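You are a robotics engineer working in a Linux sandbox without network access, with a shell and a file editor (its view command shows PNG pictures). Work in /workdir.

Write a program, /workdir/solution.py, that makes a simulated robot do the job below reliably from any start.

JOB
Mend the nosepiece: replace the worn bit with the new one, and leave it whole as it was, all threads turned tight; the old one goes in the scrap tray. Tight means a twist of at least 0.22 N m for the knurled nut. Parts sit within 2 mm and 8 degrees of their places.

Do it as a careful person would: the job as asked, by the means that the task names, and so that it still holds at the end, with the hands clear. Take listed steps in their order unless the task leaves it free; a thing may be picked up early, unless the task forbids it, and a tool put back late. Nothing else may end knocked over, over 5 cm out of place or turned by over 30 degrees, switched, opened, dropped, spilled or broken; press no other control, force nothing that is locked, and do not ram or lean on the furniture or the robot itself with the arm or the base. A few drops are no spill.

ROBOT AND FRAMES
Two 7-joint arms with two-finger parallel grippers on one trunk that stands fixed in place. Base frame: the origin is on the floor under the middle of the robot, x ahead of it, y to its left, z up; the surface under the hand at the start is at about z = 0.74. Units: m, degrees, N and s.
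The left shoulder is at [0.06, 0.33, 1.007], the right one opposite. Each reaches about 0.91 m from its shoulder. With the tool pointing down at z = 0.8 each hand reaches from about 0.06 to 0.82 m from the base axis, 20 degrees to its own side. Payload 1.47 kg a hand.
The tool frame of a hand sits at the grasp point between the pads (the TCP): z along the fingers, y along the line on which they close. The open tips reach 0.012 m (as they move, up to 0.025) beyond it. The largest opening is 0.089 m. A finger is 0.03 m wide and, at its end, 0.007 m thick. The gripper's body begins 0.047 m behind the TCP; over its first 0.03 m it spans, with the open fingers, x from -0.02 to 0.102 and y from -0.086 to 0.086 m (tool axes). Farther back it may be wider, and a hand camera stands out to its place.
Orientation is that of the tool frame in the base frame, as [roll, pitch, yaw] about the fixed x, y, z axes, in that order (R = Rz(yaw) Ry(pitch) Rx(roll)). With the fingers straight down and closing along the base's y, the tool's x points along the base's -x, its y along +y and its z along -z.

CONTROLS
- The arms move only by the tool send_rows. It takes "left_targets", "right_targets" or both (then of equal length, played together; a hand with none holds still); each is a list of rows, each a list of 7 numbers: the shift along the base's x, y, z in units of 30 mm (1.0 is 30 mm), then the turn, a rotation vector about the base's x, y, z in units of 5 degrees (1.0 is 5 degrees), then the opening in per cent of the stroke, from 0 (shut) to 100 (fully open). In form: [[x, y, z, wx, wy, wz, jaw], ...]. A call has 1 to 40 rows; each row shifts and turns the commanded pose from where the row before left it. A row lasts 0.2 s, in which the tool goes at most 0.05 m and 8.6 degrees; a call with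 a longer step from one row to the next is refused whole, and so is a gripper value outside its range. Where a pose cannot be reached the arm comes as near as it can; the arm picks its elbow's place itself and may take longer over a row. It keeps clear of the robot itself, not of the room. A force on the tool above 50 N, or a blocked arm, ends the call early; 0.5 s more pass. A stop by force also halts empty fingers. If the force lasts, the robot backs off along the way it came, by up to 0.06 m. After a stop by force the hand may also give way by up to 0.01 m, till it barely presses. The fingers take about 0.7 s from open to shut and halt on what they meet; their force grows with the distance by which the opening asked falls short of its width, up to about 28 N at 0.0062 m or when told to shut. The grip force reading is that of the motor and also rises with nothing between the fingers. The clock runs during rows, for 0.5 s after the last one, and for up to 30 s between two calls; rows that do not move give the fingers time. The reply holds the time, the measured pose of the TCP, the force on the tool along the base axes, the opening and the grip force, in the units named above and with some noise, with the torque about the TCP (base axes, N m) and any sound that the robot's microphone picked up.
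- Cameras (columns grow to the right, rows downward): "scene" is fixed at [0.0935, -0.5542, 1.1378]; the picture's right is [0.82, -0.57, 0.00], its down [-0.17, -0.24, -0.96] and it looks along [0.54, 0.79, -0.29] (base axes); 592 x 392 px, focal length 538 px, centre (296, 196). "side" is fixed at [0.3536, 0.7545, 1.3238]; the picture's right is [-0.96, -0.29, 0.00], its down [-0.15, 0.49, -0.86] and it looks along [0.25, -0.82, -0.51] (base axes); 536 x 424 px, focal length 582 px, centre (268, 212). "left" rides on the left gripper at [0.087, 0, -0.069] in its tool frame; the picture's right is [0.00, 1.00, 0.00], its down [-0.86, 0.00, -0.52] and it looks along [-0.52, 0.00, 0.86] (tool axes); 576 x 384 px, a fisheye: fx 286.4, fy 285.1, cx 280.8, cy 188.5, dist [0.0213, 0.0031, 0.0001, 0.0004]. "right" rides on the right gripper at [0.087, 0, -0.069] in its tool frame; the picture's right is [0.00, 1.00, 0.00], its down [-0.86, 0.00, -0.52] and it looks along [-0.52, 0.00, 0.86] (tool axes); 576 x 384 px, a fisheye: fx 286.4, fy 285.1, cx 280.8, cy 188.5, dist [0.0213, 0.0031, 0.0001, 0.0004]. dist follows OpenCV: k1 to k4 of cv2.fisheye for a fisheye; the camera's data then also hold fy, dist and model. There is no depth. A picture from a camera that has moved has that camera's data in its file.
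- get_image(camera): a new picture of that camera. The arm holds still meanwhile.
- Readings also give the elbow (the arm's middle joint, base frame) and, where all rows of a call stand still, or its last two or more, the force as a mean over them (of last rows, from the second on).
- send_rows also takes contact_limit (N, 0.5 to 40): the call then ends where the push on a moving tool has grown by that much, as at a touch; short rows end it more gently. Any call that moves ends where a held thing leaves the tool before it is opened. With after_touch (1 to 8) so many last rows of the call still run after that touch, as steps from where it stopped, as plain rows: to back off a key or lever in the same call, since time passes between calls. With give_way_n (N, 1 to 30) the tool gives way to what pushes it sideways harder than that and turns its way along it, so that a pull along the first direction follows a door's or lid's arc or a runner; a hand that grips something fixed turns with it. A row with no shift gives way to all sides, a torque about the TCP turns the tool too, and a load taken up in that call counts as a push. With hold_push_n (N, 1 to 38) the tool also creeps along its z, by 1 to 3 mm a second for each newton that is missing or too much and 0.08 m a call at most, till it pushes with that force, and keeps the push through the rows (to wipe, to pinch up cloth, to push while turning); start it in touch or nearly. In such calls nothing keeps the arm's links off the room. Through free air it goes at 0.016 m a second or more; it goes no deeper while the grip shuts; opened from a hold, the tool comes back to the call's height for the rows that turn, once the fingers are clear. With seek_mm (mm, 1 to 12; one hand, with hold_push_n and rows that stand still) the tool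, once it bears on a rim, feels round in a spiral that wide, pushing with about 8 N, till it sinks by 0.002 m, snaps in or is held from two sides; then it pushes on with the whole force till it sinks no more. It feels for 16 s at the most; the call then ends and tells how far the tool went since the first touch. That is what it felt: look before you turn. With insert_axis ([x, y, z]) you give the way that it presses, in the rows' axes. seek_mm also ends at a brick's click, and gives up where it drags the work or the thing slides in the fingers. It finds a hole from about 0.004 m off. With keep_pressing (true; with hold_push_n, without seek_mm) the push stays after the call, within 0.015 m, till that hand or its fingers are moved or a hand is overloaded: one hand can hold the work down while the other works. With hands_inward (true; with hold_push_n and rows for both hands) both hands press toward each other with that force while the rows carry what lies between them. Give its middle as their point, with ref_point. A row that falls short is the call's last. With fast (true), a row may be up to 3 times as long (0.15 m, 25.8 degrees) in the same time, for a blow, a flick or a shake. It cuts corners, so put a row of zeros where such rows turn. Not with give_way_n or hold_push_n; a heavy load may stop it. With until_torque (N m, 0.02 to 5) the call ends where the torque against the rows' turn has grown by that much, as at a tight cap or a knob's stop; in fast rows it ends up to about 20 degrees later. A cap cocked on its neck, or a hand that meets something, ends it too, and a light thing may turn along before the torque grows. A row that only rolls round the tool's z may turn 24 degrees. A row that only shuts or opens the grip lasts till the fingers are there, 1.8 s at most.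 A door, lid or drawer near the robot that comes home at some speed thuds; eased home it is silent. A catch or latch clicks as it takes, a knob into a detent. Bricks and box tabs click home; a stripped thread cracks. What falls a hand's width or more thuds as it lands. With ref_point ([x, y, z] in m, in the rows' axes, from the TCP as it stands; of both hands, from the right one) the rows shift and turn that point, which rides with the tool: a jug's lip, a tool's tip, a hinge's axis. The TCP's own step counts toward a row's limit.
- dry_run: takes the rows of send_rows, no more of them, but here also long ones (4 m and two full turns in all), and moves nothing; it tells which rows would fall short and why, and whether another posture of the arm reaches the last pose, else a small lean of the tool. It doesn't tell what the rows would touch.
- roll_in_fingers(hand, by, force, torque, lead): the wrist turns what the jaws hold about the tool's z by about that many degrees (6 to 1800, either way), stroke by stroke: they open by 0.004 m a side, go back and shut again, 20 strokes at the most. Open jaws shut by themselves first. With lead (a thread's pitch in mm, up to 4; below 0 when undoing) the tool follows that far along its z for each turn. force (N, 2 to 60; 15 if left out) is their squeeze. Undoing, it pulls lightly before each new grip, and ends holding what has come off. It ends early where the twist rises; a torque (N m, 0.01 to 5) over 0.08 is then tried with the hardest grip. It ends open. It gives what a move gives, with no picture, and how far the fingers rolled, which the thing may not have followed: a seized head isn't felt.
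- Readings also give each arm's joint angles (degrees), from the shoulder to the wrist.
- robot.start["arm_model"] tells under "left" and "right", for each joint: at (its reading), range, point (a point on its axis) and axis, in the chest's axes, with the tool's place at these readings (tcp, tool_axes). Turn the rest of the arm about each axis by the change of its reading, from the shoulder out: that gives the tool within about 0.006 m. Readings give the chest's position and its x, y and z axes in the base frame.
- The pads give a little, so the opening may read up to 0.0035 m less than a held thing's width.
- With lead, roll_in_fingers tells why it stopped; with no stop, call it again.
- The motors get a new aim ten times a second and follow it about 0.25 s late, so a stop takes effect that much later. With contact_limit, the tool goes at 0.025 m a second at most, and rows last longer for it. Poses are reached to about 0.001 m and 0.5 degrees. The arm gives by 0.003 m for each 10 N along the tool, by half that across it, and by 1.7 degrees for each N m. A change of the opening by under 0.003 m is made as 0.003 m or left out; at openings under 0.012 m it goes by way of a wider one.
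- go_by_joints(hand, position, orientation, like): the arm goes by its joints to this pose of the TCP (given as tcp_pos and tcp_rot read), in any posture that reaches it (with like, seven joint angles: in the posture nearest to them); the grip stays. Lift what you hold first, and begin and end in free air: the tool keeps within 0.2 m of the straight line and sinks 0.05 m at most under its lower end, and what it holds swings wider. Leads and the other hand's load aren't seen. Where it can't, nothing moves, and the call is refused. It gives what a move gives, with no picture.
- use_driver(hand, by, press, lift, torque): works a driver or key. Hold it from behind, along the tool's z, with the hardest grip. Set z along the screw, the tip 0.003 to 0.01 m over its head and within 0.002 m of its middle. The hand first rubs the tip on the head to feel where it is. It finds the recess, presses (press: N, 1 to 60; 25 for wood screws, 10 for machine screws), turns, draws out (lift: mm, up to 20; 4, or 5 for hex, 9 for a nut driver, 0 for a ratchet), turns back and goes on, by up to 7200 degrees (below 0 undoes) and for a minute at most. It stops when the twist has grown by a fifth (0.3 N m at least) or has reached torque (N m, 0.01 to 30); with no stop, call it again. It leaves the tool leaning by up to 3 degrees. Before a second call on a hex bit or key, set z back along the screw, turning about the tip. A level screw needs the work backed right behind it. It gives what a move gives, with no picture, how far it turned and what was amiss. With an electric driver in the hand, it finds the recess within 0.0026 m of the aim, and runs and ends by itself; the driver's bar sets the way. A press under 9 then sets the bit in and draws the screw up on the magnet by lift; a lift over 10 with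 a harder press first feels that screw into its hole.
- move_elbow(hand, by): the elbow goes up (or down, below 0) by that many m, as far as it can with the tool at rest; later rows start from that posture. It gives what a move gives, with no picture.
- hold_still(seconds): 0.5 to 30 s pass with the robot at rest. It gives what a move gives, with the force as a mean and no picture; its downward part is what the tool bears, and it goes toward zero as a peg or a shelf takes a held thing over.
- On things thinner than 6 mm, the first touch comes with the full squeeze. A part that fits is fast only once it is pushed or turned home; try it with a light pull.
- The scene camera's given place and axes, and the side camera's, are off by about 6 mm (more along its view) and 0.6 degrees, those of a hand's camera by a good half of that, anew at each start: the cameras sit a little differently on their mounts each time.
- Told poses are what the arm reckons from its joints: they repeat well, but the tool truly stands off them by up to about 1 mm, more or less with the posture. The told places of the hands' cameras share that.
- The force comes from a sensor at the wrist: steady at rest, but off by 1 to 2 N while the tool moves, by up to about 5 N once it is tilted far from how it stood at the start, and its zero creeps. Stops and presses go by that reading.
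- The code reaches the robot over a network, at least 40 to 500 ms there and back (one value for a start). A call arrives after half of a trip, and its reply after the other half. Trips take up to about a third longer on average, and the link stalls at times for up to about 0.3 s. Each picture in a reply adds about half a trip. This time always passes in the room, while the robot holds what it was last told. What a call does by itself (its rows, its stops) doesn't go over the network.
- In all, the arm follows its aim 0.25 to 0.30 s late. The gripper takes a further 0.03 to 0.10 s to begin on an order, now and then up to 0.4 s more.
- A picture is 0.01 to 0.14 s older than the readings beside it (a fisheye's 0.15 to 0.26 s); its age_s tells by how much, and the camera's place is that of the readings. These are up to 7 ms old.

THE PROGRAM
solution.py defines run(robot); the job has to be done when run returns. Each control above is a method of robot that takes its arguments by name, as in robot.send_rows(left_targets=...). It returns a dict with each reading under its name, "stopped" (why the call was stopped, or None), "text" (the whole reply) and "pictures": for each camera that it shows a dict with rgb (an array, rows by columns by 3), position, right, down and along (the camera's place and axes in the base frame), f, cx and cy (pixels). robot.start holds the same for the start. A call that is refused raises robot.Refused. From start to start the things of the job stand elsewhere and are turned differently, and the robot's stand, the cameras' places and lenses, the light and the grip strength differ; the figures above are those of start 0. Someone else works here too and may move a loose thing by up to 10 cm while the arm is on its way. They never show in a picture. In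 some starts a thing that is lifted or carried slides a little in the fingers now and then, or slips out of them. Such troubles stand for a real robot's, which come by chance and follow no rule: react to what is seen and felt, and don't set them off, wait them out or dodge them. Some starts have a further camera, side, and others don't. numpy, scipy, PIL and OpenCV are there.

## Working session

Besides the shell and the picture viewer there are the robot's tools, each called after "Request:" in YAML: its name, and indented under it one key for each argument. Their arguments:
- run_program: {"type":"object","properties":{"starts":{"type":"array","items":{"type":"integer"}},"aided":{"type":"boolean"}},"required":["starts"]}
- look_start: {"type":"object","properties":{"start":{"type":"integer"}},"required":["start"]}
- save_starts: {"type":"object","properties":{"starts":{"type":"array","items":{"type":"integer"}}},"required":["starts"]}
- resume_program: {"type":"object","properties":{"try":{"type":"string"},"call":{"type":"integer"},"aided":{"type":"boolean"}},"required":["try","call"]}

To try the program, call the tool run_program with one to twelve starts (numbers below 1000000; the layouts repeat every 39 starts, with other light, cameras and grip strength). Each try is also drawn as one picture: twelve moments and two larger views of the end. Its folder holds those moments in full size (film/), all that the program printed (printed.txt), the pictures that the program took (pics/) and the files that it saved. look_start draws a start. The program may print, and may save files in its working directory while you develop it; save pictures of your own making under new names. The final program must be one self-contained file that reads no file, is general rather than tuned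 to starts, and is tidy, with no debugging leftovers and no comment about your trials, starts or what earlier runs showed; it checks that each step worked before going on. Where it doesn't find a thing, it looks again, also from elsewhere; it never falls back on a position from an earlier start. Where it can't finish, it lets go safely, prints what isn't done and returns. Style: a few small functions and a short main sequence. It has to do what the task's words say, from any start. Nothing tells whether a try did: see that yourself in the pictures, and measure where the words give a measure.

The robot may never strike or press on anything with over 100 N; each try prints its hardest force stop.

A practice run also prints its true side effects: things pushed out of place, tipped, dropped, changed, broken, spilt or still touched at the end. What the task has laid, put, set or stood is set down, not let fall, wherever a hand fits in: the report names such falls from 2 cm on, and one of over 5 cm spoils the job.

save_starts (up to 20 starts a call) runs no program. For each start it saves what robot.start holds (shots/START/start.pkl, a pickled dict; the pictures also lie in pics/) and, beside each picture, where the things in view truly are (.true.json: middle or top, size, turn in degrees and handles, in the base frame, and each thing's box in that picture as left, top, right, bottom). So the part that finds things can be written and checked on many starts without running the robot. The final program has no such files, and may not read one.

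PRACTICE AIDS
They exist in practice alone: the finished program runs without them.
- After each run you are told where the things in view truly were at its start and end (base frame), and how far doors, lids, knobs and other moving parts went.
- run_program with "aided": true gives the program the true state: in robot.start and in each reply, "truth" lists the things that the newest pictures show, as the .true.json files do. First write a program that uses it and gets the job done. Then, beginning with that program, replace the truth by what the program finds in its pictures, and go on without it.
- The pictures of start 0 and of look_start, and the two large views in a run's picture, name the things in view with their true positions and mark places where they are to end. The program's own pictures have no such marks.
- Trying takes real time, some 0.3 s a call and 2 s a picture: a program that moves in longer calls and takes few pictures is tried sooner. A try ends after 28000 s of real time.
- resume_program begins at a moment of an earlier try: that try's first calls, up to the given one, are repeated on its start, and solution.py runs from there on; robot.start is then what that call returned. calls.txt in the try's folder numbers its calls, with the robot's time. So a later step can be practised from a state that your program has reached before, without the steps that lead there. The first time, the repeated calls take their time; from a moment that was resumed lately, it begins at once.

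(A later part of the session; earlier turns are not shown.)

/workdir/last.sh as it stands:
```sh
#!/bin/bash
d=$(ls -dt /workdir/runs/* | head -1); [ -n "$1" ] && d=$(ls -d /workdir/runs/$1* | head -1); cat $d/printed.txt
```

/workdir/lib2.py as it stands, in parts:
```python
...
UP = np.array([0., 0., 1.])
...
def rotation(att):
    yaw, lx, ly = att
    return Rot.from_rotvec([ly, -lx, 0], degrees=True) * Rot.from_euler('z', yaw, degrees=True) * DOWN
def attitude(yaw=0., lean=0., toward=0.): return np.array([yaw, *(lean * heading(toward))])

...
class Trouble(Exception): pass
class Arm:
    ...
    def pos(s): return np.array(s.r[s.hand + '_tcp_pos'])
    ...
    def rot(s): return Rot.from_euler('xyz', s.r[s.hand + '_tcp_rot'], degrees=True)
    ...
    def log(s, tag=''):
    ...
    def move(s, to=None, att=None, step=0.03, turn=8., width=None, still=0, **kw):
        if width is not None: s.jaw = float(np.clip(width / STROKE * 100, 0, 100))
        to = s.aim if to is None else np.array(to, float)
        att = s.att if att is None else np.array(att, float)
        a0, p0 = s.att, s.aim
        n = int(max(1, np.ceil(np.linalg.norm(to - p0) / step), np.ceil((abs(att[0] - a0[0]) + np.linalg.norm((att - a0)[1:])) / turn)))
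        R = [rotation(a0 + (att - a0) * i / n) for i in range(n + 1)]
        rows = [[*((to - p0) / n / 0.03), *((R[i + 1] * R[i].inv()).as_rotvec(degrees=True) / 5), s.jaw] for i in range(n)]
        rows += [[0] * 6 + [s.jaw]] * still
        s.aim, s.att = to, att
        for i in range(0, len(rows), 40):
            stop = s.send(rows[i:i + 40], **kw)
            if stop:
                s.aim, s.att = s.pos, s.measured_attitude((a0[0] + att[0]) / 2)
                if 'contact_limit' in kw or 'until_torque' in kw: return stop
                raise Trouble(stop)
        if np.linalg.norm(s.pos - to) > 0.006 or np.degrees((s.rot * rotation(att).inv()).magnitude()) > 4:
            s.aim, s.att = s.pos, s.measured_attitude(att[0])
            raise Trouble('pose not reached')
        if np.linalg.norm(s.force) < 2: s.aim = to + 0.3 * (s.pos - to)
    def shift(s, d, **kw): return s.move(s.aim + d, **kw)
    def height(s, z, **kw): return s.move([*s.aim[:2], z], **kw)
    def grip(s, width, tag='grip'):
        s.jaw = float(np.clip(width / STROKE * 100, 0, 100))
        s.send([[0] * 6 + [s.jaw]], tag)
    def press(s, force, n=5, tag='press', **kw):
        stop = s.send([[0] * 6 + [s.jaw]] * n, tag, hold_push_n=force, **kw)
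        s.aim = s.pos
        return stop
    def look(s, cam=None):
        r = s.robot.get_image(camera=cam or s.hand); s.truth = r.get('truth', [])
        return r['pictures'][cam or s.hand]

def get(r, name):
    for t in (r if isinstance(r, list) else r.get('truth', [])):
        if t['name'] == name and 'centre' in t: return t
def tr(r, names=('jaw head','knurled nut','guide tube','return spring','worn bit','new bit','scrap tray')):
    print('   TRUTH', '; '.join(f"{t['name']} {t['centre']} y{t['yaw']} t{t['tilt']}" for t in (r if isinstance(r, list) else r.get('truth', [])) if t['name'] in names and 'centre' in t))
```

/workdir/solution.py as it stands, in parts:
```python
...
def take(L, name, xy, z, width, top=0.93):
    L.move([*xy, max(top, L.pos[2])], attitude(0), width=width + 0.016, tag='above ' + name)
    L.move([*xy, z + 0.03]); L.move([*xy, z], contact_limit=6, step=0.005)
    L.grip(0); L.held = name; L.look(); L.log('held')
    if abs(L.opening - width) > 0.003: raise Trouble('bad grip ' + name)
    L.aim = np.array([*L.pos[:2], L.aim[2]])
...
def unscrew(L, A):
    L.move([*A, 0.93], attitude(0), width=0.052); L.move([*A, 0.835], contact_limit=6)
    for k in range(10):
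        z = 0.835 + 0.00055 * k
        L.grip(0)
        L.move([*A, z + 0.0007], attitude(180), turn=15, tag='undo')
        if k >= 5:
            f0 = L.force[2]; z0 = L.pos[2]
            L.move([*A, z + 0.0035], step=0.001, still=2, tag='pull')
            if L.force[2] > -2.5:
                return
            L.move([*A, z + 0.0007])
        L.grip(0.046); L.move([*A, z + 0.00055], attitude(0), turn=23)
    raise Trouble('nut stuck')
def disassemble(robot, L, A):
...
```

```bash
cd /workdir; ./last.sh | cut -c1-250
```

```text
180 [0, 0] ((0.82, 0, -62.0), [0.632, 0.155, 0.864], [0.6327, 0.1546, 0.8793], [-0.2, -0.2, -0.6])
180 [0.0005, 0] ((0.82, 0, -53.0), [0.632, 0.155, 0.865], [0.633, 0.1545, 0.8795], [-0.1, -0.2, -0.4])
180 [-0.0005, 0] ((0.82, 0, -52.0), [0.632, 0.155, 0.864], [0.633, 0.1555, 0.879], [-0.1, 0.1, -0.6])
180 [0, 0.0005] ((0.82, 0, -46.0), [0.632, 0.155, 0.864], [0.6328, 0.1545, 0.8791], [0.1, -0.3, -0.7])
180 [0, -0.0005] ((0.82, 0, 8.0), [0.632, 0.155, 0.865], [0.6328, 0.155, 0.8793], [-0.2, 0.0, -0.8])
blocked [0.6339 0.1544 0.8631] [0.  0.  0.7]
01, 1.0068]
chest axes: [[1.0, 0.0, 0.0], [0.0, 1.0, 0.0], [0.0, 0.0, 1.0]]
stopped in row 5 (left hand): it sank and bears again, or is held from two sides; the commanded pose is now the measured one [0.6333 0.154  0.8505]
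180 [0.001, 0] ((0.82, 0, -1.0), [0.632, 0.155, 0.864], [0.6333, 0.154, 0.8792], [-0.1, -0.2, -0.6])
blocked [0.6323 0.1538 0.8566] [-0.2  0.   0.5]
01, 1.0068]
chest axes: [[1.0, 0.0, 0.0], [0.0, 1.0, 0.0], [0.0, 0.0, 1.0]]
stopped in row 5 (left hand): it sank and bears again, or is held from two sides; the commanded pose is now the measured one [0.6333 0.1545 0.8506]
180 [-0.001, 0] ((0.82, 0, -1.0), [0.632, 0.155, 0.865], [0.6334, 0.1546, 0.8796], [-0.1, 0.0, -0.4])
blocked [0.6348 0.1542 0.863 ] [-0.2 -0.1  0.4]
01, 1.0068]
chest axes: [[1.0, 0.0, 0.0], [0.0, 1.0, 0.0], [0.0, 0.0, 1.0]]
stopped in row 5 (left hand): it sank and bears again, or is held from two sides; the commanded pose is now the measured one [0.6332 0.1535 0.8562]
180 [0, 0.001] ((0.82, 0, -8.0), [0.632, 0.156, 0.864], [0.6337, 0.1558, 0.8793], [0.1, -0.2, -0.7])
blocked [0.634  0.1554 0.8507] [ 0.1 -0.2  0.9]
068]
chest axes: [[1.0, 0.0, 0.0001], [0.0, 1.0, 0.0], [-0.0001, 0.0, 1.0]]
stopped in row 5 (left hand): it sank and bears again, or is held from two sides; the commanded pose is now the measured one [0.6322 0.1548 0.8511]
0 [0, 0] (None, [0.633, 0.156, 0.863], [0.6333, 0.1559, 0.8791], [0.0, -0.1, -0.8])
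blocked [0.6327 0.1547 0.8553] [-0.4  0.5 -0.1]
01, 1.0068]
chest axes: [[1.0, 0.0, 0.0], [0.0, 1.0, 0.0], [0.0, 0.0, 1.0]]
stopped in row 5 (left hand): it sank and bears again, or is held from two sides; the commanded pose is now the measured one [0.6338 0.1549 0.8504]
0 [0.0005, 0] ((0.82, 0, -8.0), [0.634, 0.155, 0.864], [0.634, 0.1552, 0.879], [0.0, -0.1, -0.5])
0 [-0.0005, 0] ((0.82, 0, -9.0), [0.633, 0.155, 0.864], [0.6333, 0.1548, 0.8796], [0.0, -0.2, -0.7])
0 [0, 0.0005] ((0.82, 0, -9.0), [0.633, 0.155, 0.864], [0.6331, 0.1554, 0.8794], [-0.2, 0.0, -0.6])
0 [0, -0.0005] ((0.82, 0, -9.0), [0.632, 0.155, 0.865], [0.6329, 0.1547, 0.8797], [-0.1, -0.1, -0.7])
0 [0.001, 0] ((0.82, 0, -9.0), [0.633, 0.155, 0.864], [0.6336, 0.1553, 0.8794], [-0.2, -0.2, -0.4])
0 [-0.001, 0] ((0.82, 0, -9.0), [0.632, 0.155, 0.865], [0.6324, 0.1552, 0.88], [-0.1, 0.0, -0.7])
0 [0, 0.001] ((0.82, 0, -9.0), [0.633, 0.156, 0.864], [0.6332, 0.1558, 0.8795], [-0.2, -0.2, -0.6])
```

```bash
cd /workdir; cat > v2a.py <<'EOF'
SH = np.array([0.06, 0.33])
def xyz(xy, z): return np.array([xy[0], xy[1], z])
def where(L, name):
    L.look(); t = get(L.truth, name); return t
def note(L, tag='state'):
    L.look(); L.r = {**L.r, 'truth': L.truth}; L.log(tag)
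def take(L, name, xy, z, width, att=None, top=0.93):
    att = attitude(0) if att is None else att
    L.move([*xy, max(top, L.pos[2])], att, width=width + 0.016, turn=15, tag='above ' + name)
    L.move([*xy, z + 0.03]); L.move([*xy, z], contact_limit=6, step=0.005)
    L.grip(0); L.held = name; note(L, 'held')
    if abs(L.opening - width) > 0.003: raise Trouble('bad grip ' + name)
    L.aim = np.array([*L.pos[:2], L.aim[2]])
    return L.pos
def park(L, xy, z, width, att=None):
    L.move([*xy, L.aim[2]], att, turn=15, tag='carry'); L.move([*xy, z + 0.008], tag='lower')
    L.shift([0, 0, -0.016], contact_limit=2.5, step=0.002, tag='touch')
    p = L.pos; L.held = None
    L.grip(width + 0.016); L.move([*xy, 0.93]); L.look(); tr(L.truth)
    return p
def retry(L, f, name):
    for k in range(3):
        try: return f()
        except Lost:
            L.held = None; L.look(); print('LOST', name); tr(L.truth)
            L.grip(0.05)
            t = get(L.truth, name)
            if not t or t['tilt'] > 8 or np.linalg.norm(np.array(t['centre'][:2]) - L.pos[:2]) > 0.012: raise
def unscrew(L, A):
    L.move([*A, 0.93], attitude(0), width=0.052); L.move([*A, 0.835], contact_limit=6)
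    for k in range(12):
        z = 0.835 + 0.0005 * min(k, 6)
        L.grip(0)
        L.move([*A, z + 0.001], attitude(180), turn=15, tag='undo')
        if k >= 6:
            if not L.move([*A, z + 0.011], step=0.002, contact_limit=5, tag='pull'): return
        L.grip(0.046); L.move([*A, z + 0.0005], attitude(0), turn=23)
    raise Trouble('nut stuck')
def seat(L, xy, z, force=6, tol=0.0012, seek=2.5):
    for k in range(5):
        L.move([*xy, z - 0.002], contact_limit=3, step=0.003, tag='insert')
        if L.pos[2] < z + tol: return
        L.press(force, seek_mm=seek, insert_axis=[0, 0, -1], tag='seek')
        xy = L.pos[:2]
        if L.pos[2] < z + tol: return
    raise Trouble('not seated')
def disassemble(robot, L, A):
    slot = lambda dx, dy: A + [dx, 0.19 + dy]
    P = {}
    def jaw():
        g = take(L, 'jaw head', A, 0.879, 0.022)
        L.height(0.895, step=0.003); L.height(0.925, step=0.01)
        P['jaw head'] = g, park(L, slot(-0.045, -0.058), 0.777, 0.022)
    retry(L, jaw, 'jaw head')
    unscrew(L, A)
    first = [True]
    def nut():
        if not first[0]: L.move([*A, 0.838]); L.grip(0)
        first[0] = False
        L.held = 'knurled nut'; note(L, 'held')
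        L.move([*A, 0.925], step=0.008)
        P['knurled nut'] = np.array([*A, 0.838]), park(L, slot(-0.045, 0.058), 0.776, 0.036, attitude(0))
    retry(L, nut, 'knurled nut')
    def tube():
        g = take(L, 'guide tube', A, 0.851, 0.019)
        for k in range(4):
            if k == 0: L.height(0.896, step=0.004)
            else: L.move([*g[:2], 0.879], attitude(180), step=0.0012); L.move([*g[:2], 0.896], attitude(0), turn=15)
            t = where(L, 'return spring'); print('SPRING', k, t and t['centre'])
            if t and t['centre'][2] < 0.822: break
            L.move(att=attitude(90), turn=15); L.move(att=attitude(0), turn=15)
            t = where(L, 'return spring'); print('SPRING after twist', k, t and t['centre'])
            if t and t['centre'][2] < 0.822: break
            seat(L, g[:2], g[2])
        L.height(0.935, step=0.008)
        P['guide tube'] = g, park(L, slot(-0.045, 0), 0.791, 0.019)
    retry(L, tube, 'guide tube')
    def spring():
        g = take(L, 'return spring', A, 0.8455, 0.012)
        L.height(0.93, step=0.008)
        P['return spring'] = g, park(L, slot(0.03, 0.004), 0.7845, 0.012)
    retry(L, spring, 'return spring')
    return P
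def scrap(L, A):
    def f():
        L.move([*A, 0.93], attitude(0), width=0.03)
        L.move([*A, 0.93], attitude(0, 45, 0))
        g = xyz(A, 0.838) - 0.016 * L.rot.apply(UP)
        L.move([*g[:2], 0.90]); L.move(g, contact_limit=6, step=0.006)
        L.grip(0); L.held = 'worn bit'; note(L, 'held')
        L.height(0.88, step=0.006); L.height(0.96); note(L)
    retry(L, f, 'worn bit')
    t = np.array(get(L.truth, 'scrap tray')['centre'][:2]) if get(L.truth, 'scrap tray') else A + [-0.09, -0.2]
    L.move([*(A + [-0.09, -0.06]), 0.96], attitude(60, 0, 0), tag='flip')
    att = attitude(120, 40, -60)
    tip = 0.016 * rotation(att).apply(UP)
    L.move(xyz(t, 0.90) - tip, att); note(L); tr(L.truth)
    t = np.array(get(L.truth, 'scrap tray')['centre'][:2])
    L.move(xyz(t, 0.775) - tip); note(L)
    L.move(xyz(t, 0.748) - tip, contact_limit=2.5, step=0.002); note(L); tr(L.truth)
    L.held = None
    L.shift([0, 0, 0.001]); L.grip(0.026); L.height(0.90); L.look(); tr(L.truth)
def new_bit(L, A):
    t = get(L.truth, 'new bit') or get(L.robot.start, 'new bit'); b = np.array(t['centre'][:2])
    d = b - SH; az = np.degrees(np.arctan2(d[1], d[0])); lean = 30
    att = attitude(az + 180, lean, az); tip = 0.012 * rotation(att).apply(UP)
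    def f():
        L.move(xyz(b, 0.90) - tip, att, width=0.03); t = where(L, 'new bit'); tr(L.truth)
        c = np.array(t['centre'][:2])
        L.move(xyz(c, 0.84) - tip); L.move(xyz(c, 0.79) - tip, contact_limit=5, step=0.006)
        L.grip(0); L.held = 'new bit'; note(L, 'held')
        g = L.pos - xyz(c, 0.748)
        L.height(0.83, step=0.006); L.height(0.92); note(L)
        return g
    g = retry(L, f, 'new bit')
    d = A - SH; az2 = np.degrees(np.arctan2(d[1], d[0]))
    g = Rot.from_euler('z', az2 - az, degrees=True).apply(g)
    L.move(xyz(A, 0.87) + g, attitude(az2 + 180, lean, az2)); note(L)
    L.move(xyz(A, 0.825) + g); note(L)
    seat(L, A + g[:2], 0.796 + g[2]); note(L)
    L.held = None; L.grip(0.03); L.height(0.95); L.look(); tr(L.truth)
    L.move([*A, 0.95], attitude(0), turn=15)
def put_back(L, name, P, width, z_over, **kw):
    g, p = P[name]
    def f():
        h = take(L, name, p[:2], p[2], width)
        L.height(h[2] + 0.04, step=0.008); L.height(z_over)
        return h
    h = retry(L, f, name)
    g = g + [h[0] - p[0], 0, h[2] - p[2]]
    L.move([*g[:2], z_over]); note(L)
    return g
def release(L, width):
    note(L); L.held = None; L.grip(width + 0.014); L.height(0.935); L.look(); tr(L.truth)
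def assemble(L, A, P):
    g = put_back(L, 'return spring', P, 0.012, 0.925)
    seat(L, g[:2], g[2], force=3); release(L, 0.012)
    g = put_back(L, 'guide tube', P, 0.019, 0.93)
    seat(L, g[:2], g[2]); release(L, 0.019)
    g = put_back(L, 'knurled nut', P, 0.036, 0.925)
    L.move(att=attitude(180), turn=15); g[:2] = A
    seat(L, g[:2], g[2], tol=0.002); note(L); L.held = None
    z = g[2]
    for k in range(12):
        st = L.move([*A, z - 0.0015], attitude(0), turn=10, until_torque=0.1, tag='screw')
        L.look(); tr(L.truth, ('knurled nut',))
        if st: break
        z = max(z - 0.00075, 0.835)
        L.grip(0.046); L.move([*A, z], attitude(180), turn=23); L.grip(0)
    else: raise Trouble('nut never tight')
    for k in range(20):
        L.move(att=L.att - [2, 0, 0], still=2, tag='tighten')
        if abs(L.r['left_torque'][2]) > 0.3: break
    L.look(); tr(L.truth, ('knurled nut',))
    L.grip(0.05); L.height(0.935)
    g = put_back(L, 'jaw head', P, 0.022, 0.925)
    L.move([*g[:2], g[2] - 0.002], contact_limit=3, step=0.003, tag='insert')
    L.press(20, seek_mm=2.5, tag='snap'); print('want', g)
    release(L, 0.022)
EOF
cat lib2.py v2a.py > solution.py; cat >> solution.py <<'EOF'
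def run(robot):
    np.set_printoptions(suppress=True)
    L = Arm(robot, 'left'); Rr = Arm(robot, 'right')
    A = np.array(get(robot.start, 'guide tube')['centre'][:2]); tr(robot.start)
    Rr.move([0.30, -0.45, 1.10])
    L.move([A[0] - 0.05, A[1] + 0.03, 0.98], attitude(0))
    L.move([*A, 0.94]); L.look(); tr(L.truth)
    try:
        P = disassemble(robot, L, A); print(P)
        scrap(L, A); new_bit(L, A); assemble(L, A, P)
    except (Lost, Trouble) as e: print('GIVE UP', repr(e))
EOF
```

```text
(no output)
```

Request:
run_program:
  starts: [1,2]
  aided: true

```text
start 1: the program crashed; ended at 91 s after 49 calls; force stops 0; side effects: nose nut is still touched; picture: runs/017_start1/film.png
truly, at the start (base frame, m): new bit middle [0.671, -0.155, 0.789], turned -91.0 degrees; guide tube middle [0.633, 0.005, 0.835], turned -90.0 degrees; knurled nut middle [0.633, 0.005, 0.814], turned -90.0 degrees; jaw head middle [0.641, 0.005, 0.872], turned -90.0 degrees; scrap tray top [0.543, -0.195, 0.744], turned -90.0 degrees; scrap tray middle [0.543, -0.195, 0.754], turned -90.0 degrees; kitting board middle [0.633, 0.195, 0.748], turned -90.0 degrees; kitting board middle [0.67, -0.18, 0.749], turned -91.0 degrees
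truly, at the end (base frame, m): new bit middle [0.671, -0.155, 0.789], turned -91.0 degrees; guide tube middle [0.633, 0.005, 0.835], turned -90.0 degrees; knurled nut middle [0.632, 0.005, 0.906], turned 91.0 degrees; jaw head middle [0.597, 0.137, 0.769], turned -90.0 degrees; worn bit middle [0.633, 0.005, 0.837], turned -90.0 degrees; scrap tray top [0.543, -0.195, 0.744], turned -90.0 degrees; leaflet middle [0.839, -0.003, 0.873], turned -89.0 degrees; kitting board middle [0.67, -0.18, 0.749], turned -91.0 degrees; kitting board middle [0.633, 0.195, 0.748], turned -90.0 degrees; scrap tray middle [0.543, -0.195, 0.754], turned -90.0 degrees
F [0.1, 0.4, 0.2] Tz 0.01 op 0.0464 0.1  
74.3 grip [0.6328, 0.005, 0.8366] [0.1 0.2 0.3] F [0.0, 0.3, 0.3] Tz -0.01 op 0.036 27.7  
77.5 undo [0.6332, 0.0051, 0.8374] [180.2   0.1  -0.2] F [2.6, 0.2, -1.4] Tz -0.03 op 0.036 27.4  
78.7 grip [0.6323, 0.0049, 0.8386] [180.3   0.1  -0.2] F [-0.2, 0.4, 0.4] Tz 0.0 op 0.0461 0.0  
81.2  [0.6322, 0.0051, 0.8376] [0.  0.2 0.2] F [-0.3, 0.4, 0.2] Tz 0.0 op 0.0461 0.1  
82.9 grip [0.6323, 0.005, 0.8377] [0.1 0.2 0.1] F [-0.1, 0.4, 0.2] Tz -0.01 op 0.036 27.9  
86.1 undo [0.6332, 0.0052, 0.8381] [179.9   0.1  -0.2] F [0.5, 0.3, 0.1] Tz 0.0 op 0.036 27.8  
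88.0 pull [0.633, 0.0049, 0.8491] [179.9   0.1  -0.2] F [0.0, 0.3, -0.6] Tz -0.01 op 0.036 27.3  
88.0 held [0.633, 0.0049, 0.8491] [179.9   0.1  -0.2] F [0.0, 0.3, -0.6] Tz -0.01 op 0.036 27.3 knurled nut: [  0   0 -19] tilt 0 yaw 91.0 
91.1  [0.6322, 0.0051, 0.925] [179.9   0.1  -0.2] F [0.0, 0.2, -0.5] Tz -0.01 op 0.036 27.6 knurled nut: [  0   0 -19] tilt 0 yaw 91.0 
Traceback (most recent call last):
  File "solution.py", line 257, in run
    P = disassemble(robot, L, A); print(P)
  File "solution.py", line 152, in disassemble
    retry(L, nut, 'knurled nut')
    ~~~~~^^^^^^^^^^^^^^^^^^^^^^^
  File "solution.py", line 112, in retry
    try: return f()
                ~^^
  File "solution.py", line 151, in nut
    P['knurled nut'] = np.array([*A, 0.838]), park(L, slot(-0.045, 0.058), 0.776, 0.036, attitude(0))
                                              ~~~~^^^^^^^^^^^^^^^^^^^^^^^^^^^^^^^^^^^^^^^^^^^^^^^^^^^
  File "solution.py", line 105, in park
    L.move([*xy, L.aim[2]], att, turn=15, tag='carry'); L.move([*xy, z + 0.008], tag='lower')
    ~~~~~~^^^^^^^^^^^^^^^^^^^^^^^^^^^^^^^^^^^^^^^^^^^^
  File "solution.py", line 63, in move
    stop = s.send(rows[i:i + 40], **kw)
  File "solution.py", line 46, in send
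    s.r = s.robot.send_rows(**{s.hand + '_targets': [list(map(float, x)) for x in rows]}, **kw)
          ~~~~~~~~~~~~~~~~~^^^^^^^^^^^^^^^^^^^^^^^^^^^^^^^^^^^^^^^^^^^^^^^^^^^^^^^^^^^^^^^^^^^^
Refused: row 1 steps farther than a row can; nothing moved

start 2: the program ran to its end; ended at 22 s after 14 calls; force stops 0; side effects: none; picture: runs/017_start2/film.png
truly, at the start (base frame, m): new bit middle [0.667, 0.014, 0.789], turned -97.0 degrees; guide tube middle [0.633, 0.155, 0.835], turned -90.0 degrees; knurled nut middle [0.633, 0.155, 0.814], turned -90.0 degrees; jaw head middle [0.641, 0.155, 0.872], turned -90.0 degrees; scrap tray top [0.543, -0.045, 0.744], turned -90.0 degrees; scrap tray middle [0.543, -0.045, 0.754], turned -90.0 degrees; kitting board middle [0.633, 0.345, 0.748], turned -90.0 degrees
truly, at the end (base frame, m): new bit middle [0.667, 0.014, 0.789], turned -97.0 degrees; guide tube middle [0.633, 0.155, 0.835], turned -90.0 degrees; knurled nut middle [0.633, 0.155, 0.814], turned -90.0 degrees; jaw head middle [0.603, 0.362, 0.757], turned -101.0 degrees; worn bit middle [0.633, 0.155, 0.837], turned -90.0 degrees; scrap tray top [0.543, -0.045, 0.744], turned -90.0 degrees; kitting board middle [0.633, 0.345, 0.748], turned -90.0 degrees; leaflet middle [0.823, 0.107, 0.873], turned -89.0 degrees; kitting board middle [0.664, -0.011, 0.749], turned -97.0 degrees; scrap tray middle [0.543, -0.045, 0.754], turned -90.0 degrees
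   TRUTH new bit [0.667, 0.014, 0.789] y-97.0 t0; guide tube [0.633, 0.155, 0.835] y-90.0 t0; knurled nut [0.633, 0.155, 0.814] y-90.0 t0; jaw head [0.641, 0.155, 0.872] y-90.0 t0; scrap tray [0.543, -0.045, 0.754] y-90.0 t0
3.1  [0.3, -0.4502, 1.1001] [0.  0.1 0.2] F [0.0, 0.5, 0.0] Tz -0.01 op 0.0887 0.1  
5.7  [0.5832, 0.1851, 0.9798] [-0.  -0.3  0.1] F [0.2, -0.2, -0.1] Tz 0.0 op 0.0887 0.0  
7.2  [0.6326, 0.1547, 0.9398] [-0.1 -0.3  0. ] F [0.0, -0.3, 0.2] Tz 0.0 op 0.0887 0.0  
   TRUTH new bit [0.667, 0.014, 0.789] y-97.0 t0; guide tube [0.633, 0.155, 0.835] y-90.0 t0; knurled nut [0.633, 0.155, 0.814] y-90.0 t0; jaw head [0.641, 0.155, 0.872] y-90.0 t0; worn bit [0.633, 0.155, 0.837] y-90.0 t0; scrap tray [0.543, -0.045, 0.754] y-90.0 t0
9.2 above jaw head [0.6326, 0.1548, 0.9397] [ 0.  -0.1 -0.1] F [0.0, -0.1, -0.1] Tz 0.0 op 0.0376 0.0  
10.5  [0.6326, 0.1552, 0.909] [ 0.  -0.1 -0. ] F [0.0, 0.0, 0.1] Tz 0.0 op 0.0376 0.1  
12.7  [0.6327, 0.1543, 0.8791] [ 0.  -0.1 -0.1] F [-0.1, 0.0, 0.0] Tz 0.01 op 0.0376 0.1  
13.9 grip [0.6327, 0.1543, 0.8794] [ 0.  -0.1 -0.1] F [-0.2, -0.1, 0.2] Tz 0.01 op 0.0219 27.7  
13.9 held [0.6327, 0.1543, 0.8794] [ 0.  -0.1 -0.1] F [-0.2, -0.1, 0.2] Tz 0.01 op 0.0219 27.7 jaw head: [ 8  1 -7] tilt 0 yaw -90.0 
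16.4  [0.6324, 0.1546, 0.895] [ 0.  -0.1 -0.1] F [0.0, -0.3, -0.6] Tz 0.0 op 0.0219 28.1 jaw head: [ 9  0 -8] tilt 0 yaw -90.0 ['heard: pop']
18.0  [0.633, 0.1547, 0.9251] [ 0.  -0.1 -0.1] F [0.0, 0.0, -0.6] Tz 0.0 op 0.0219 27.9 jaw head: [ 8  0 -8] tilt 0 yaw -90.0 
19.9 carry [0.5884, 0.285, 0.9253] [-0.2  0.1 -0. ] F [-0.2, -0.4, 0.0] Tz 0.01 op 0.0 22.6 jaw head: [  15   77 -168] tilt 90 yaw -101.0 ['heard: thud', 'stopped in row 5 (left hand): the held thing left the tool; the commanded pose is now the measured one']
LOST jaw head
   TRUTH new bit [0.667, 0.014, 0.789] y-97.0 t0; guide tube [0.633, 0.155, 0.835] y-90.0 t0; knurled nut [0.633, 0.155, 0.814] y-90.0 t0; jaw head [0.603, 0.362, 0.757] y-101.0 t90; worn bit [0.633, 0.155, 0.837] y-90.0 t0; scrap tray [0.543, -0.045, 0.754] y-90.0 t0
21.7 grip [0.5885, 0.2852, 0.9252] [-0.1 -0.1  0.1] F [-0.1, -0.1, 0.1] Tz 0.01 op 0.0503 0.0  
GIVE UP Lost('jaw head')
```

```bash
cd /workdir; python - <<'EOF'
s=open('lib2.py').read()
s=s.replace("""        a0, p0 = s.att, s.aim
""","""        a0, p0 = s.att, s.aim
        if np.linalg.norm(to - p0) > 0.004 or np.linalg.norm((att - a0)[1:]) > 1: turn = min(turn, 8.)
""")
open('lib2.py','w').write(s)
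EOF
cat > run2.py <<'EOF'
def run(robot):
    np.set_printoptions(suppress=True)
    L = Arm(robot, 'left'); Rr = Arm(robot, 'right')
    A = np.array(get(robot.start, 'guide tube')['centre'][:2]); tr(robot.start)
    Rr.move([0.30, -0.45, 1.10])
    L.move([A[0] - 0.05, A[1] + 0.03, 0.98], attitude(0))
    L.move([*A, 0.94]); L.look(); tr(L.truth)
    try:
        P = disassemble(robot, L, A); print(P)
        scrap(L, A); new_bit(L, A); assemble(L, A, P)
    except (Lost, Trouble) as e: print('GIVE UP', repr(e))
EOF
cat lib2.py v2a.py run2.py > solution.py
```

```text
(no output)
```

Request:
run_program:
  starts: [1,3]
  aided: true

```text
start 1: the program ran to its end; ended at 259 s after 152 calls; force stops 0; side effects: none; picture: runs/018_start1/film.png
truly, at the start (base frame, m): new bit middle [0.671, -0.155, 0.789], turned -91.0 degrees; guide tube middle [0.633, 0.005, 0.835], turned -90.0 degrees; knurled nut middle [0.633, 0.005, 0.814], turned -90.0 degrees; jaw head middle [0.641, 0.005, 0.872], turned -90.0 degrees; scrap tray top [0.543, -0.195, 0.744], turned -90.0 degrees; scrap tray middle [0.543, -0.195, 0.754], turned -90.0 degrees; kitting board middle [0.633, 0.195, 0.748], turned -90.0 degrees; kitting board middle [0.67, -0.18, 0.749], turned -91.0 degrees
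truly, at the end (base frame, m): new bit middle [0.633, 0.005, 0.837], turned -82.0 degrees; guide tube middle [0.633, 0.005, 0.835], turned -90.0 degrees; knurled nut middle [0.666, 0.193, 0.757], turned -90.0 degrees; jaw head middle [0.596, 0.137, 0.769], turned -90.0 degrees; worn bit middle [0.542, -0.196, 0.748], turned 30.0 degrees; scrap tray top [0.543, -0.195, 0.744], turned -90.0 degrees; kitting board middle [0.633, 0.195, 0.748], turned -90.0 degrees; leaflet middle [0.839, -0.003, 0.873], turned -89.0 degrees; couplings carton middle [0.923, 0.502, 0.775], turned -90.0 degrees; seals carton middle [0.923, 0.508, 0.845], turned -92.0 degrees; kitting board middle [0.67, -0.18, 0.749], turned -91.0 degrees
0.1] F [0.2, 0.4, 0.7] Tz -0.01 op 0.0347 0.1  
233.6  [0.5891, 0.1946, 0.7921] [0.  0.  0.1] F [0.0, 0.4, 0.5] Tz -0.01 op 0.0347 0.1  
235.0 grip [0.589, 0.1948, 0.792] [ 0.1 -0.   0.1] F [-0.1, 0.6, 0.5] Tz 0.0 op 0.0187 28.3  
235.0 held [0.589, 0.1948, 0.792] [ 0.1 -0.   0.1] F [-0.1, 0.6, 0.5] Tz 0.0 op 0.0187 28.3 guide tube: [  0   0 -17] tilt 0 yaw -90.0 
237.2  [0.5884, 0.1952, 0.8322] [0.  0.  0.1] F [0.1, 0.5, -0.3] Tz 0.0 op 0.0187 27.9 guide tube: [  0   0 -17] tilt 0 yaw -90.0 
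238.8  [0.5886, 0.1952, 0.9302] [ 0.1 -0.1  0.1] F [-0.1, 0.5, -0.3] Tz 0.0 op 0.0187 28.3 guide tube: [  0   0 -17] tilt 0 yaw -90.0 
240.9  [0.6332, 0.0051, 0.9304] [ 0.1 -0.   0.1] F [0.1, 0.6, -0.1] Tz 0.01 op 0.0187 27.9 guide tube: [  0   0 -17] tilt 0 yaw -90.0 
240.9 state [0.6332, 0.0051, 0.9304] [ 0.1 -0.   0.1] F [0.1, 0.6, -0.1] Tz 0.01 op 0.0187 27.9 guide tube: [ -1  -1 -17] tilt 0 yaw -90.0 
247.7 insert [0.6331, 0.0048, 0.852] [0.  0.  0.1] F [0.2, 0.2, 0.9] Tz 0.0 op 0.0187 28.2 guide tube: [  0   0 -17] tilt 0 yaw -90.0 ["stopped in row 27 (left hand): the force on the tool changed by as much as was asked; the commanded pose now lies on the row's line, as far along as the tool got"]
247.7 state [0.6331, 0.0048, 0.852] [0.  0.  0.1] F [0.2, 0.2, 0.9] Tz 0.0 op 0.0187 28.2 guide tube: [  0   0 -17] tilt 0 yaw -90.0 ["stopped in row 27 (left hand): the force on the tool changed by as much as was asked; the commanded pose now lies on the row's line, as far along as the tool got"]
249.2 grip [0.633, 0.0048, 0.852] [0.  0.  0.1] F [-0.1, 0.2, 0.6] Tz 0.0 op 0.0331 0.0  
250.5  [0.6327, 0.0045, 0.935] [ 0. -0. -0.] F [-0.7, 0.3, 0.2] Tz 0.0 op 0.0331 0.1  
   TRUTH new bit [0.633, 0.005, 0.837] y-82.0 t0; guide tube [0.633, 0.005, 0.835] y-90.0 t0; knurled nut [0.588, 0.254, 0.757] y-89.0 t0; jaw head [0.596, 0.137, 0.769] y-90.0 t0; worn bit [0.542, -0.196, 0.748] y30.0 t93; scrap tray [0.543, -0.195, 0.754] y-90.0 t0
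253.4 above knurled nut [0.5877, 0.2535, 0.935] [ 0.   0.1 -0. ] F [-0.4, 0.3, 0.2] Tz 0.0 op 0.0524 0.1  
255.1  [0.5884, 0.2537, 0.8065] [ 0.1  0.  -0. ] F [0.0, 0.2, 0.6] Tz 0.0 op 0.0524 0.0  
257.3  [0.5876, 0.2537, 0.7764] [ 0.1  0.  -0. ] F [-0.1, 0.4, 0.9] Tz 0.0 op 0.052 0.2  
258.6 grip [0.5878, 0.2537, 0.7766] [ 0. -0. -0.] F [0.1, 0.5, 0.7] Tz 0.0 op 0.0 23.0  
258.6 held [0.5878, 0.2537, 0.7766] [ 0. -0. -0.] F [0.1, 0.5, 0.7] Tz 0.0 op 0.0 23.0 knurled nut: [ 78 -61 -20] tilt 0 yaw -90.0 
GIVE UP Trouble('bad grip knurled nut')

start 3: the program ran to its end; ended at 398 s after 218 calls; force stops 0; side effects: none; picture: runs/018_start3/film.png
truly, at the start (base frame, m): new bit middle [0.757, 0.037, 0.789], turned -80.0 degrees; guide tube middle [0.633, 0.055, 0.835], turned -90.0 degrees; knurled nut middle [0.633, 0.055, 0.814], turned -90.0 degrees; jaw head middle [0.641, 0.055, 0.872], turned -90.0 degrees; scrap tray top [0.543, -0.145, 0.744], turned -90.0 degrees; scrap tray middle [0.543, -0.145, 0.754], turned -90.0 degrees
truly, at the end (base frame, m): new bit middle [0.633, 0.055, 0.837], turned -81.0 degrees; guide tube middle [0.633, 0.055, 0.835], turned -90.0 degrees; knurled nut middle [0.633, 0.055, 0.814], turned 78.0 degrees; jaw head middle [0.641, 0.055, 0.871], turned -90.0 degrees; worn bit middle [0.543, -0.145, 0.748], turned 29.0 degrees; scrap tray top [0.543, -0.145, 0.744], turned -90.0 degrees; kitting board middle [0.761, 0.013, 0.749], turned -80.0 degrees; kitting board middle [0.633, 0.245, 0.748], turned -90.0 degrees; scrap tray middle [0.543, -0.145, 0.754], turned -90.0 degrees; leaflet middle [0.917, 0.072, 0.873], turned -91.0 degrees
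 Tz 0.01 op 0.0504 0.0  
375.1 above jaw head [0.5871, 0.1871, 0.9348] [0.2 0.3 0.1] F [-0.4, -0.2, 0.1] Tz 0.0 op 0.0384 0.1  
377.2  [0.5887, 0.187, 0.8066] [0.6 0.3 0.2] F [0.0, -0.2, 0.2] Tz 0.01 op 0.0384 0.0  
379.2  [0.5886, 0.1868, 0.7767] [0.6 0.2 0.2] F [-0.2, -0.2, 0.2] Tz 0.01 op 0.0384 0.2  
380.5 grip [0.5886, 0.187, 0.7768] [0.6 0.3 0.2] F [-0.1, -0.1, 0.2] Tz 0.01 op 0.022 27.7  
380.5 held [0.5886, 0.187, 0.7768] [0.6 0.3 0.2] F [-0.1, -0.1, 0.2] Tz 0.01 op 0.022 27.7 jaw head: [ 7  0 -8] tilt 0 yaw -90.0 
382.9  [0.5885, 0.1873, 0.8169] [0.6 0.2 0.2] F [-0.1, -0.1, -0.4] Tz 0.0 op 0.022 28.0 jaw head: [ 7  0 -7] tilt 0 yaw -90.0 
384.6  [0.5884, 0.1869, 0.9251] [0.6 0.3 0.2] F [-0.1, -0.3, -0.3] Tz 0.01 op 0.022 28.1 jaw head: [ 8  0 -7] tilt 0 yaw -90.0 
386.6  [0.6329, 0.055, 0.9247] [0.6 0.2 0.2] F [-0.1, -0.4, -0.4] Tz 0.01 op 0.022 27.4 jaw head: [ 8  0 -8] tilt 0 yaw -90.0 
386.6 state [0.6329, 0.055, 0.9247] [0.6 0.2 0.2] F [-0.1, -0.4, -0.4] Tz 0.01 op 0.022 27.4 jaw head: [ 8  0 -8] tilt 0 yaw -90.0 
390.6 insert [0.6328, 0.055, 0.8888] [0.6 0.2 0.2] F [-0.1, -0.4, -0.1] Tz 0.01 op 0.022 27.7 jaw head: [ 8  0 -7] tilt 0 yaw -90.0 ["stopped in row 14 (left hand): the force on the tool changed by as much as was asked; the commanded pose now lies on the row's line, as far along as the tool got"]
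394.1 snap [0.6327, 0.055, 0.8781] [0.6 0.2 0.1] F [-0.5, -0.4, 0.7] Tz 0.02 op 0.022 28.0 jaw head: [ 8  0 -7] tilt 0 yaw -90.0 ['the left tool went since the first touch: [0.0, 0.0001, -0.0083]', 'heard: snap', 'stopped in row 5 (left hand): it sank and bears again, or is held from two sides; the commanded pose is now the measured one']
want [0.6331 0.0551 0.879 ]
394.1 state [0.6327, 0.055, 0.8781] [0.6 0.2 0.1] F [-0.5, -0.4, 0.7] Tz 0.02 op 0.022 28.0 jaw head: [ 8  0 -7] tilt 0 yaw -90.0 ['the left tool went since the first touch: [0.0, 0.0001, -0.0083]', 'heard: snap', 'stopped in row 5 (left hand): it sank and bears again, or is held from two sides; the commanded pose is now the measured one']
395.7 grip [0.6327, 0.055, 0.8781] [0.6 0.2 0.1] F [-0.1, -0.3, 0.4] Tz 0.01 op 0.036 0.0  
396.9  [0.6328, 0.055, 0.9339] [0.6 0.2 0. ] F [-0.1, -0.3, -0.2] Tz 0.01 op 0.036 0.0  
   TRUTH new bit [0.633, 0.055, 0.837] y-81.0 t0; guide tube [0.633, 0.055, 0.835] y-90.0 t0; knurled nut [0.633, 0.055, 0.814] y78.0 t0; jaw head [0.641, 0.055, 0.871] y-90.0 t0; worn bit [0.543, -0.145, 0.748] y29.0 t93; scrap tray [0.543, -0.145, 0.754] y-90.0 t0
```

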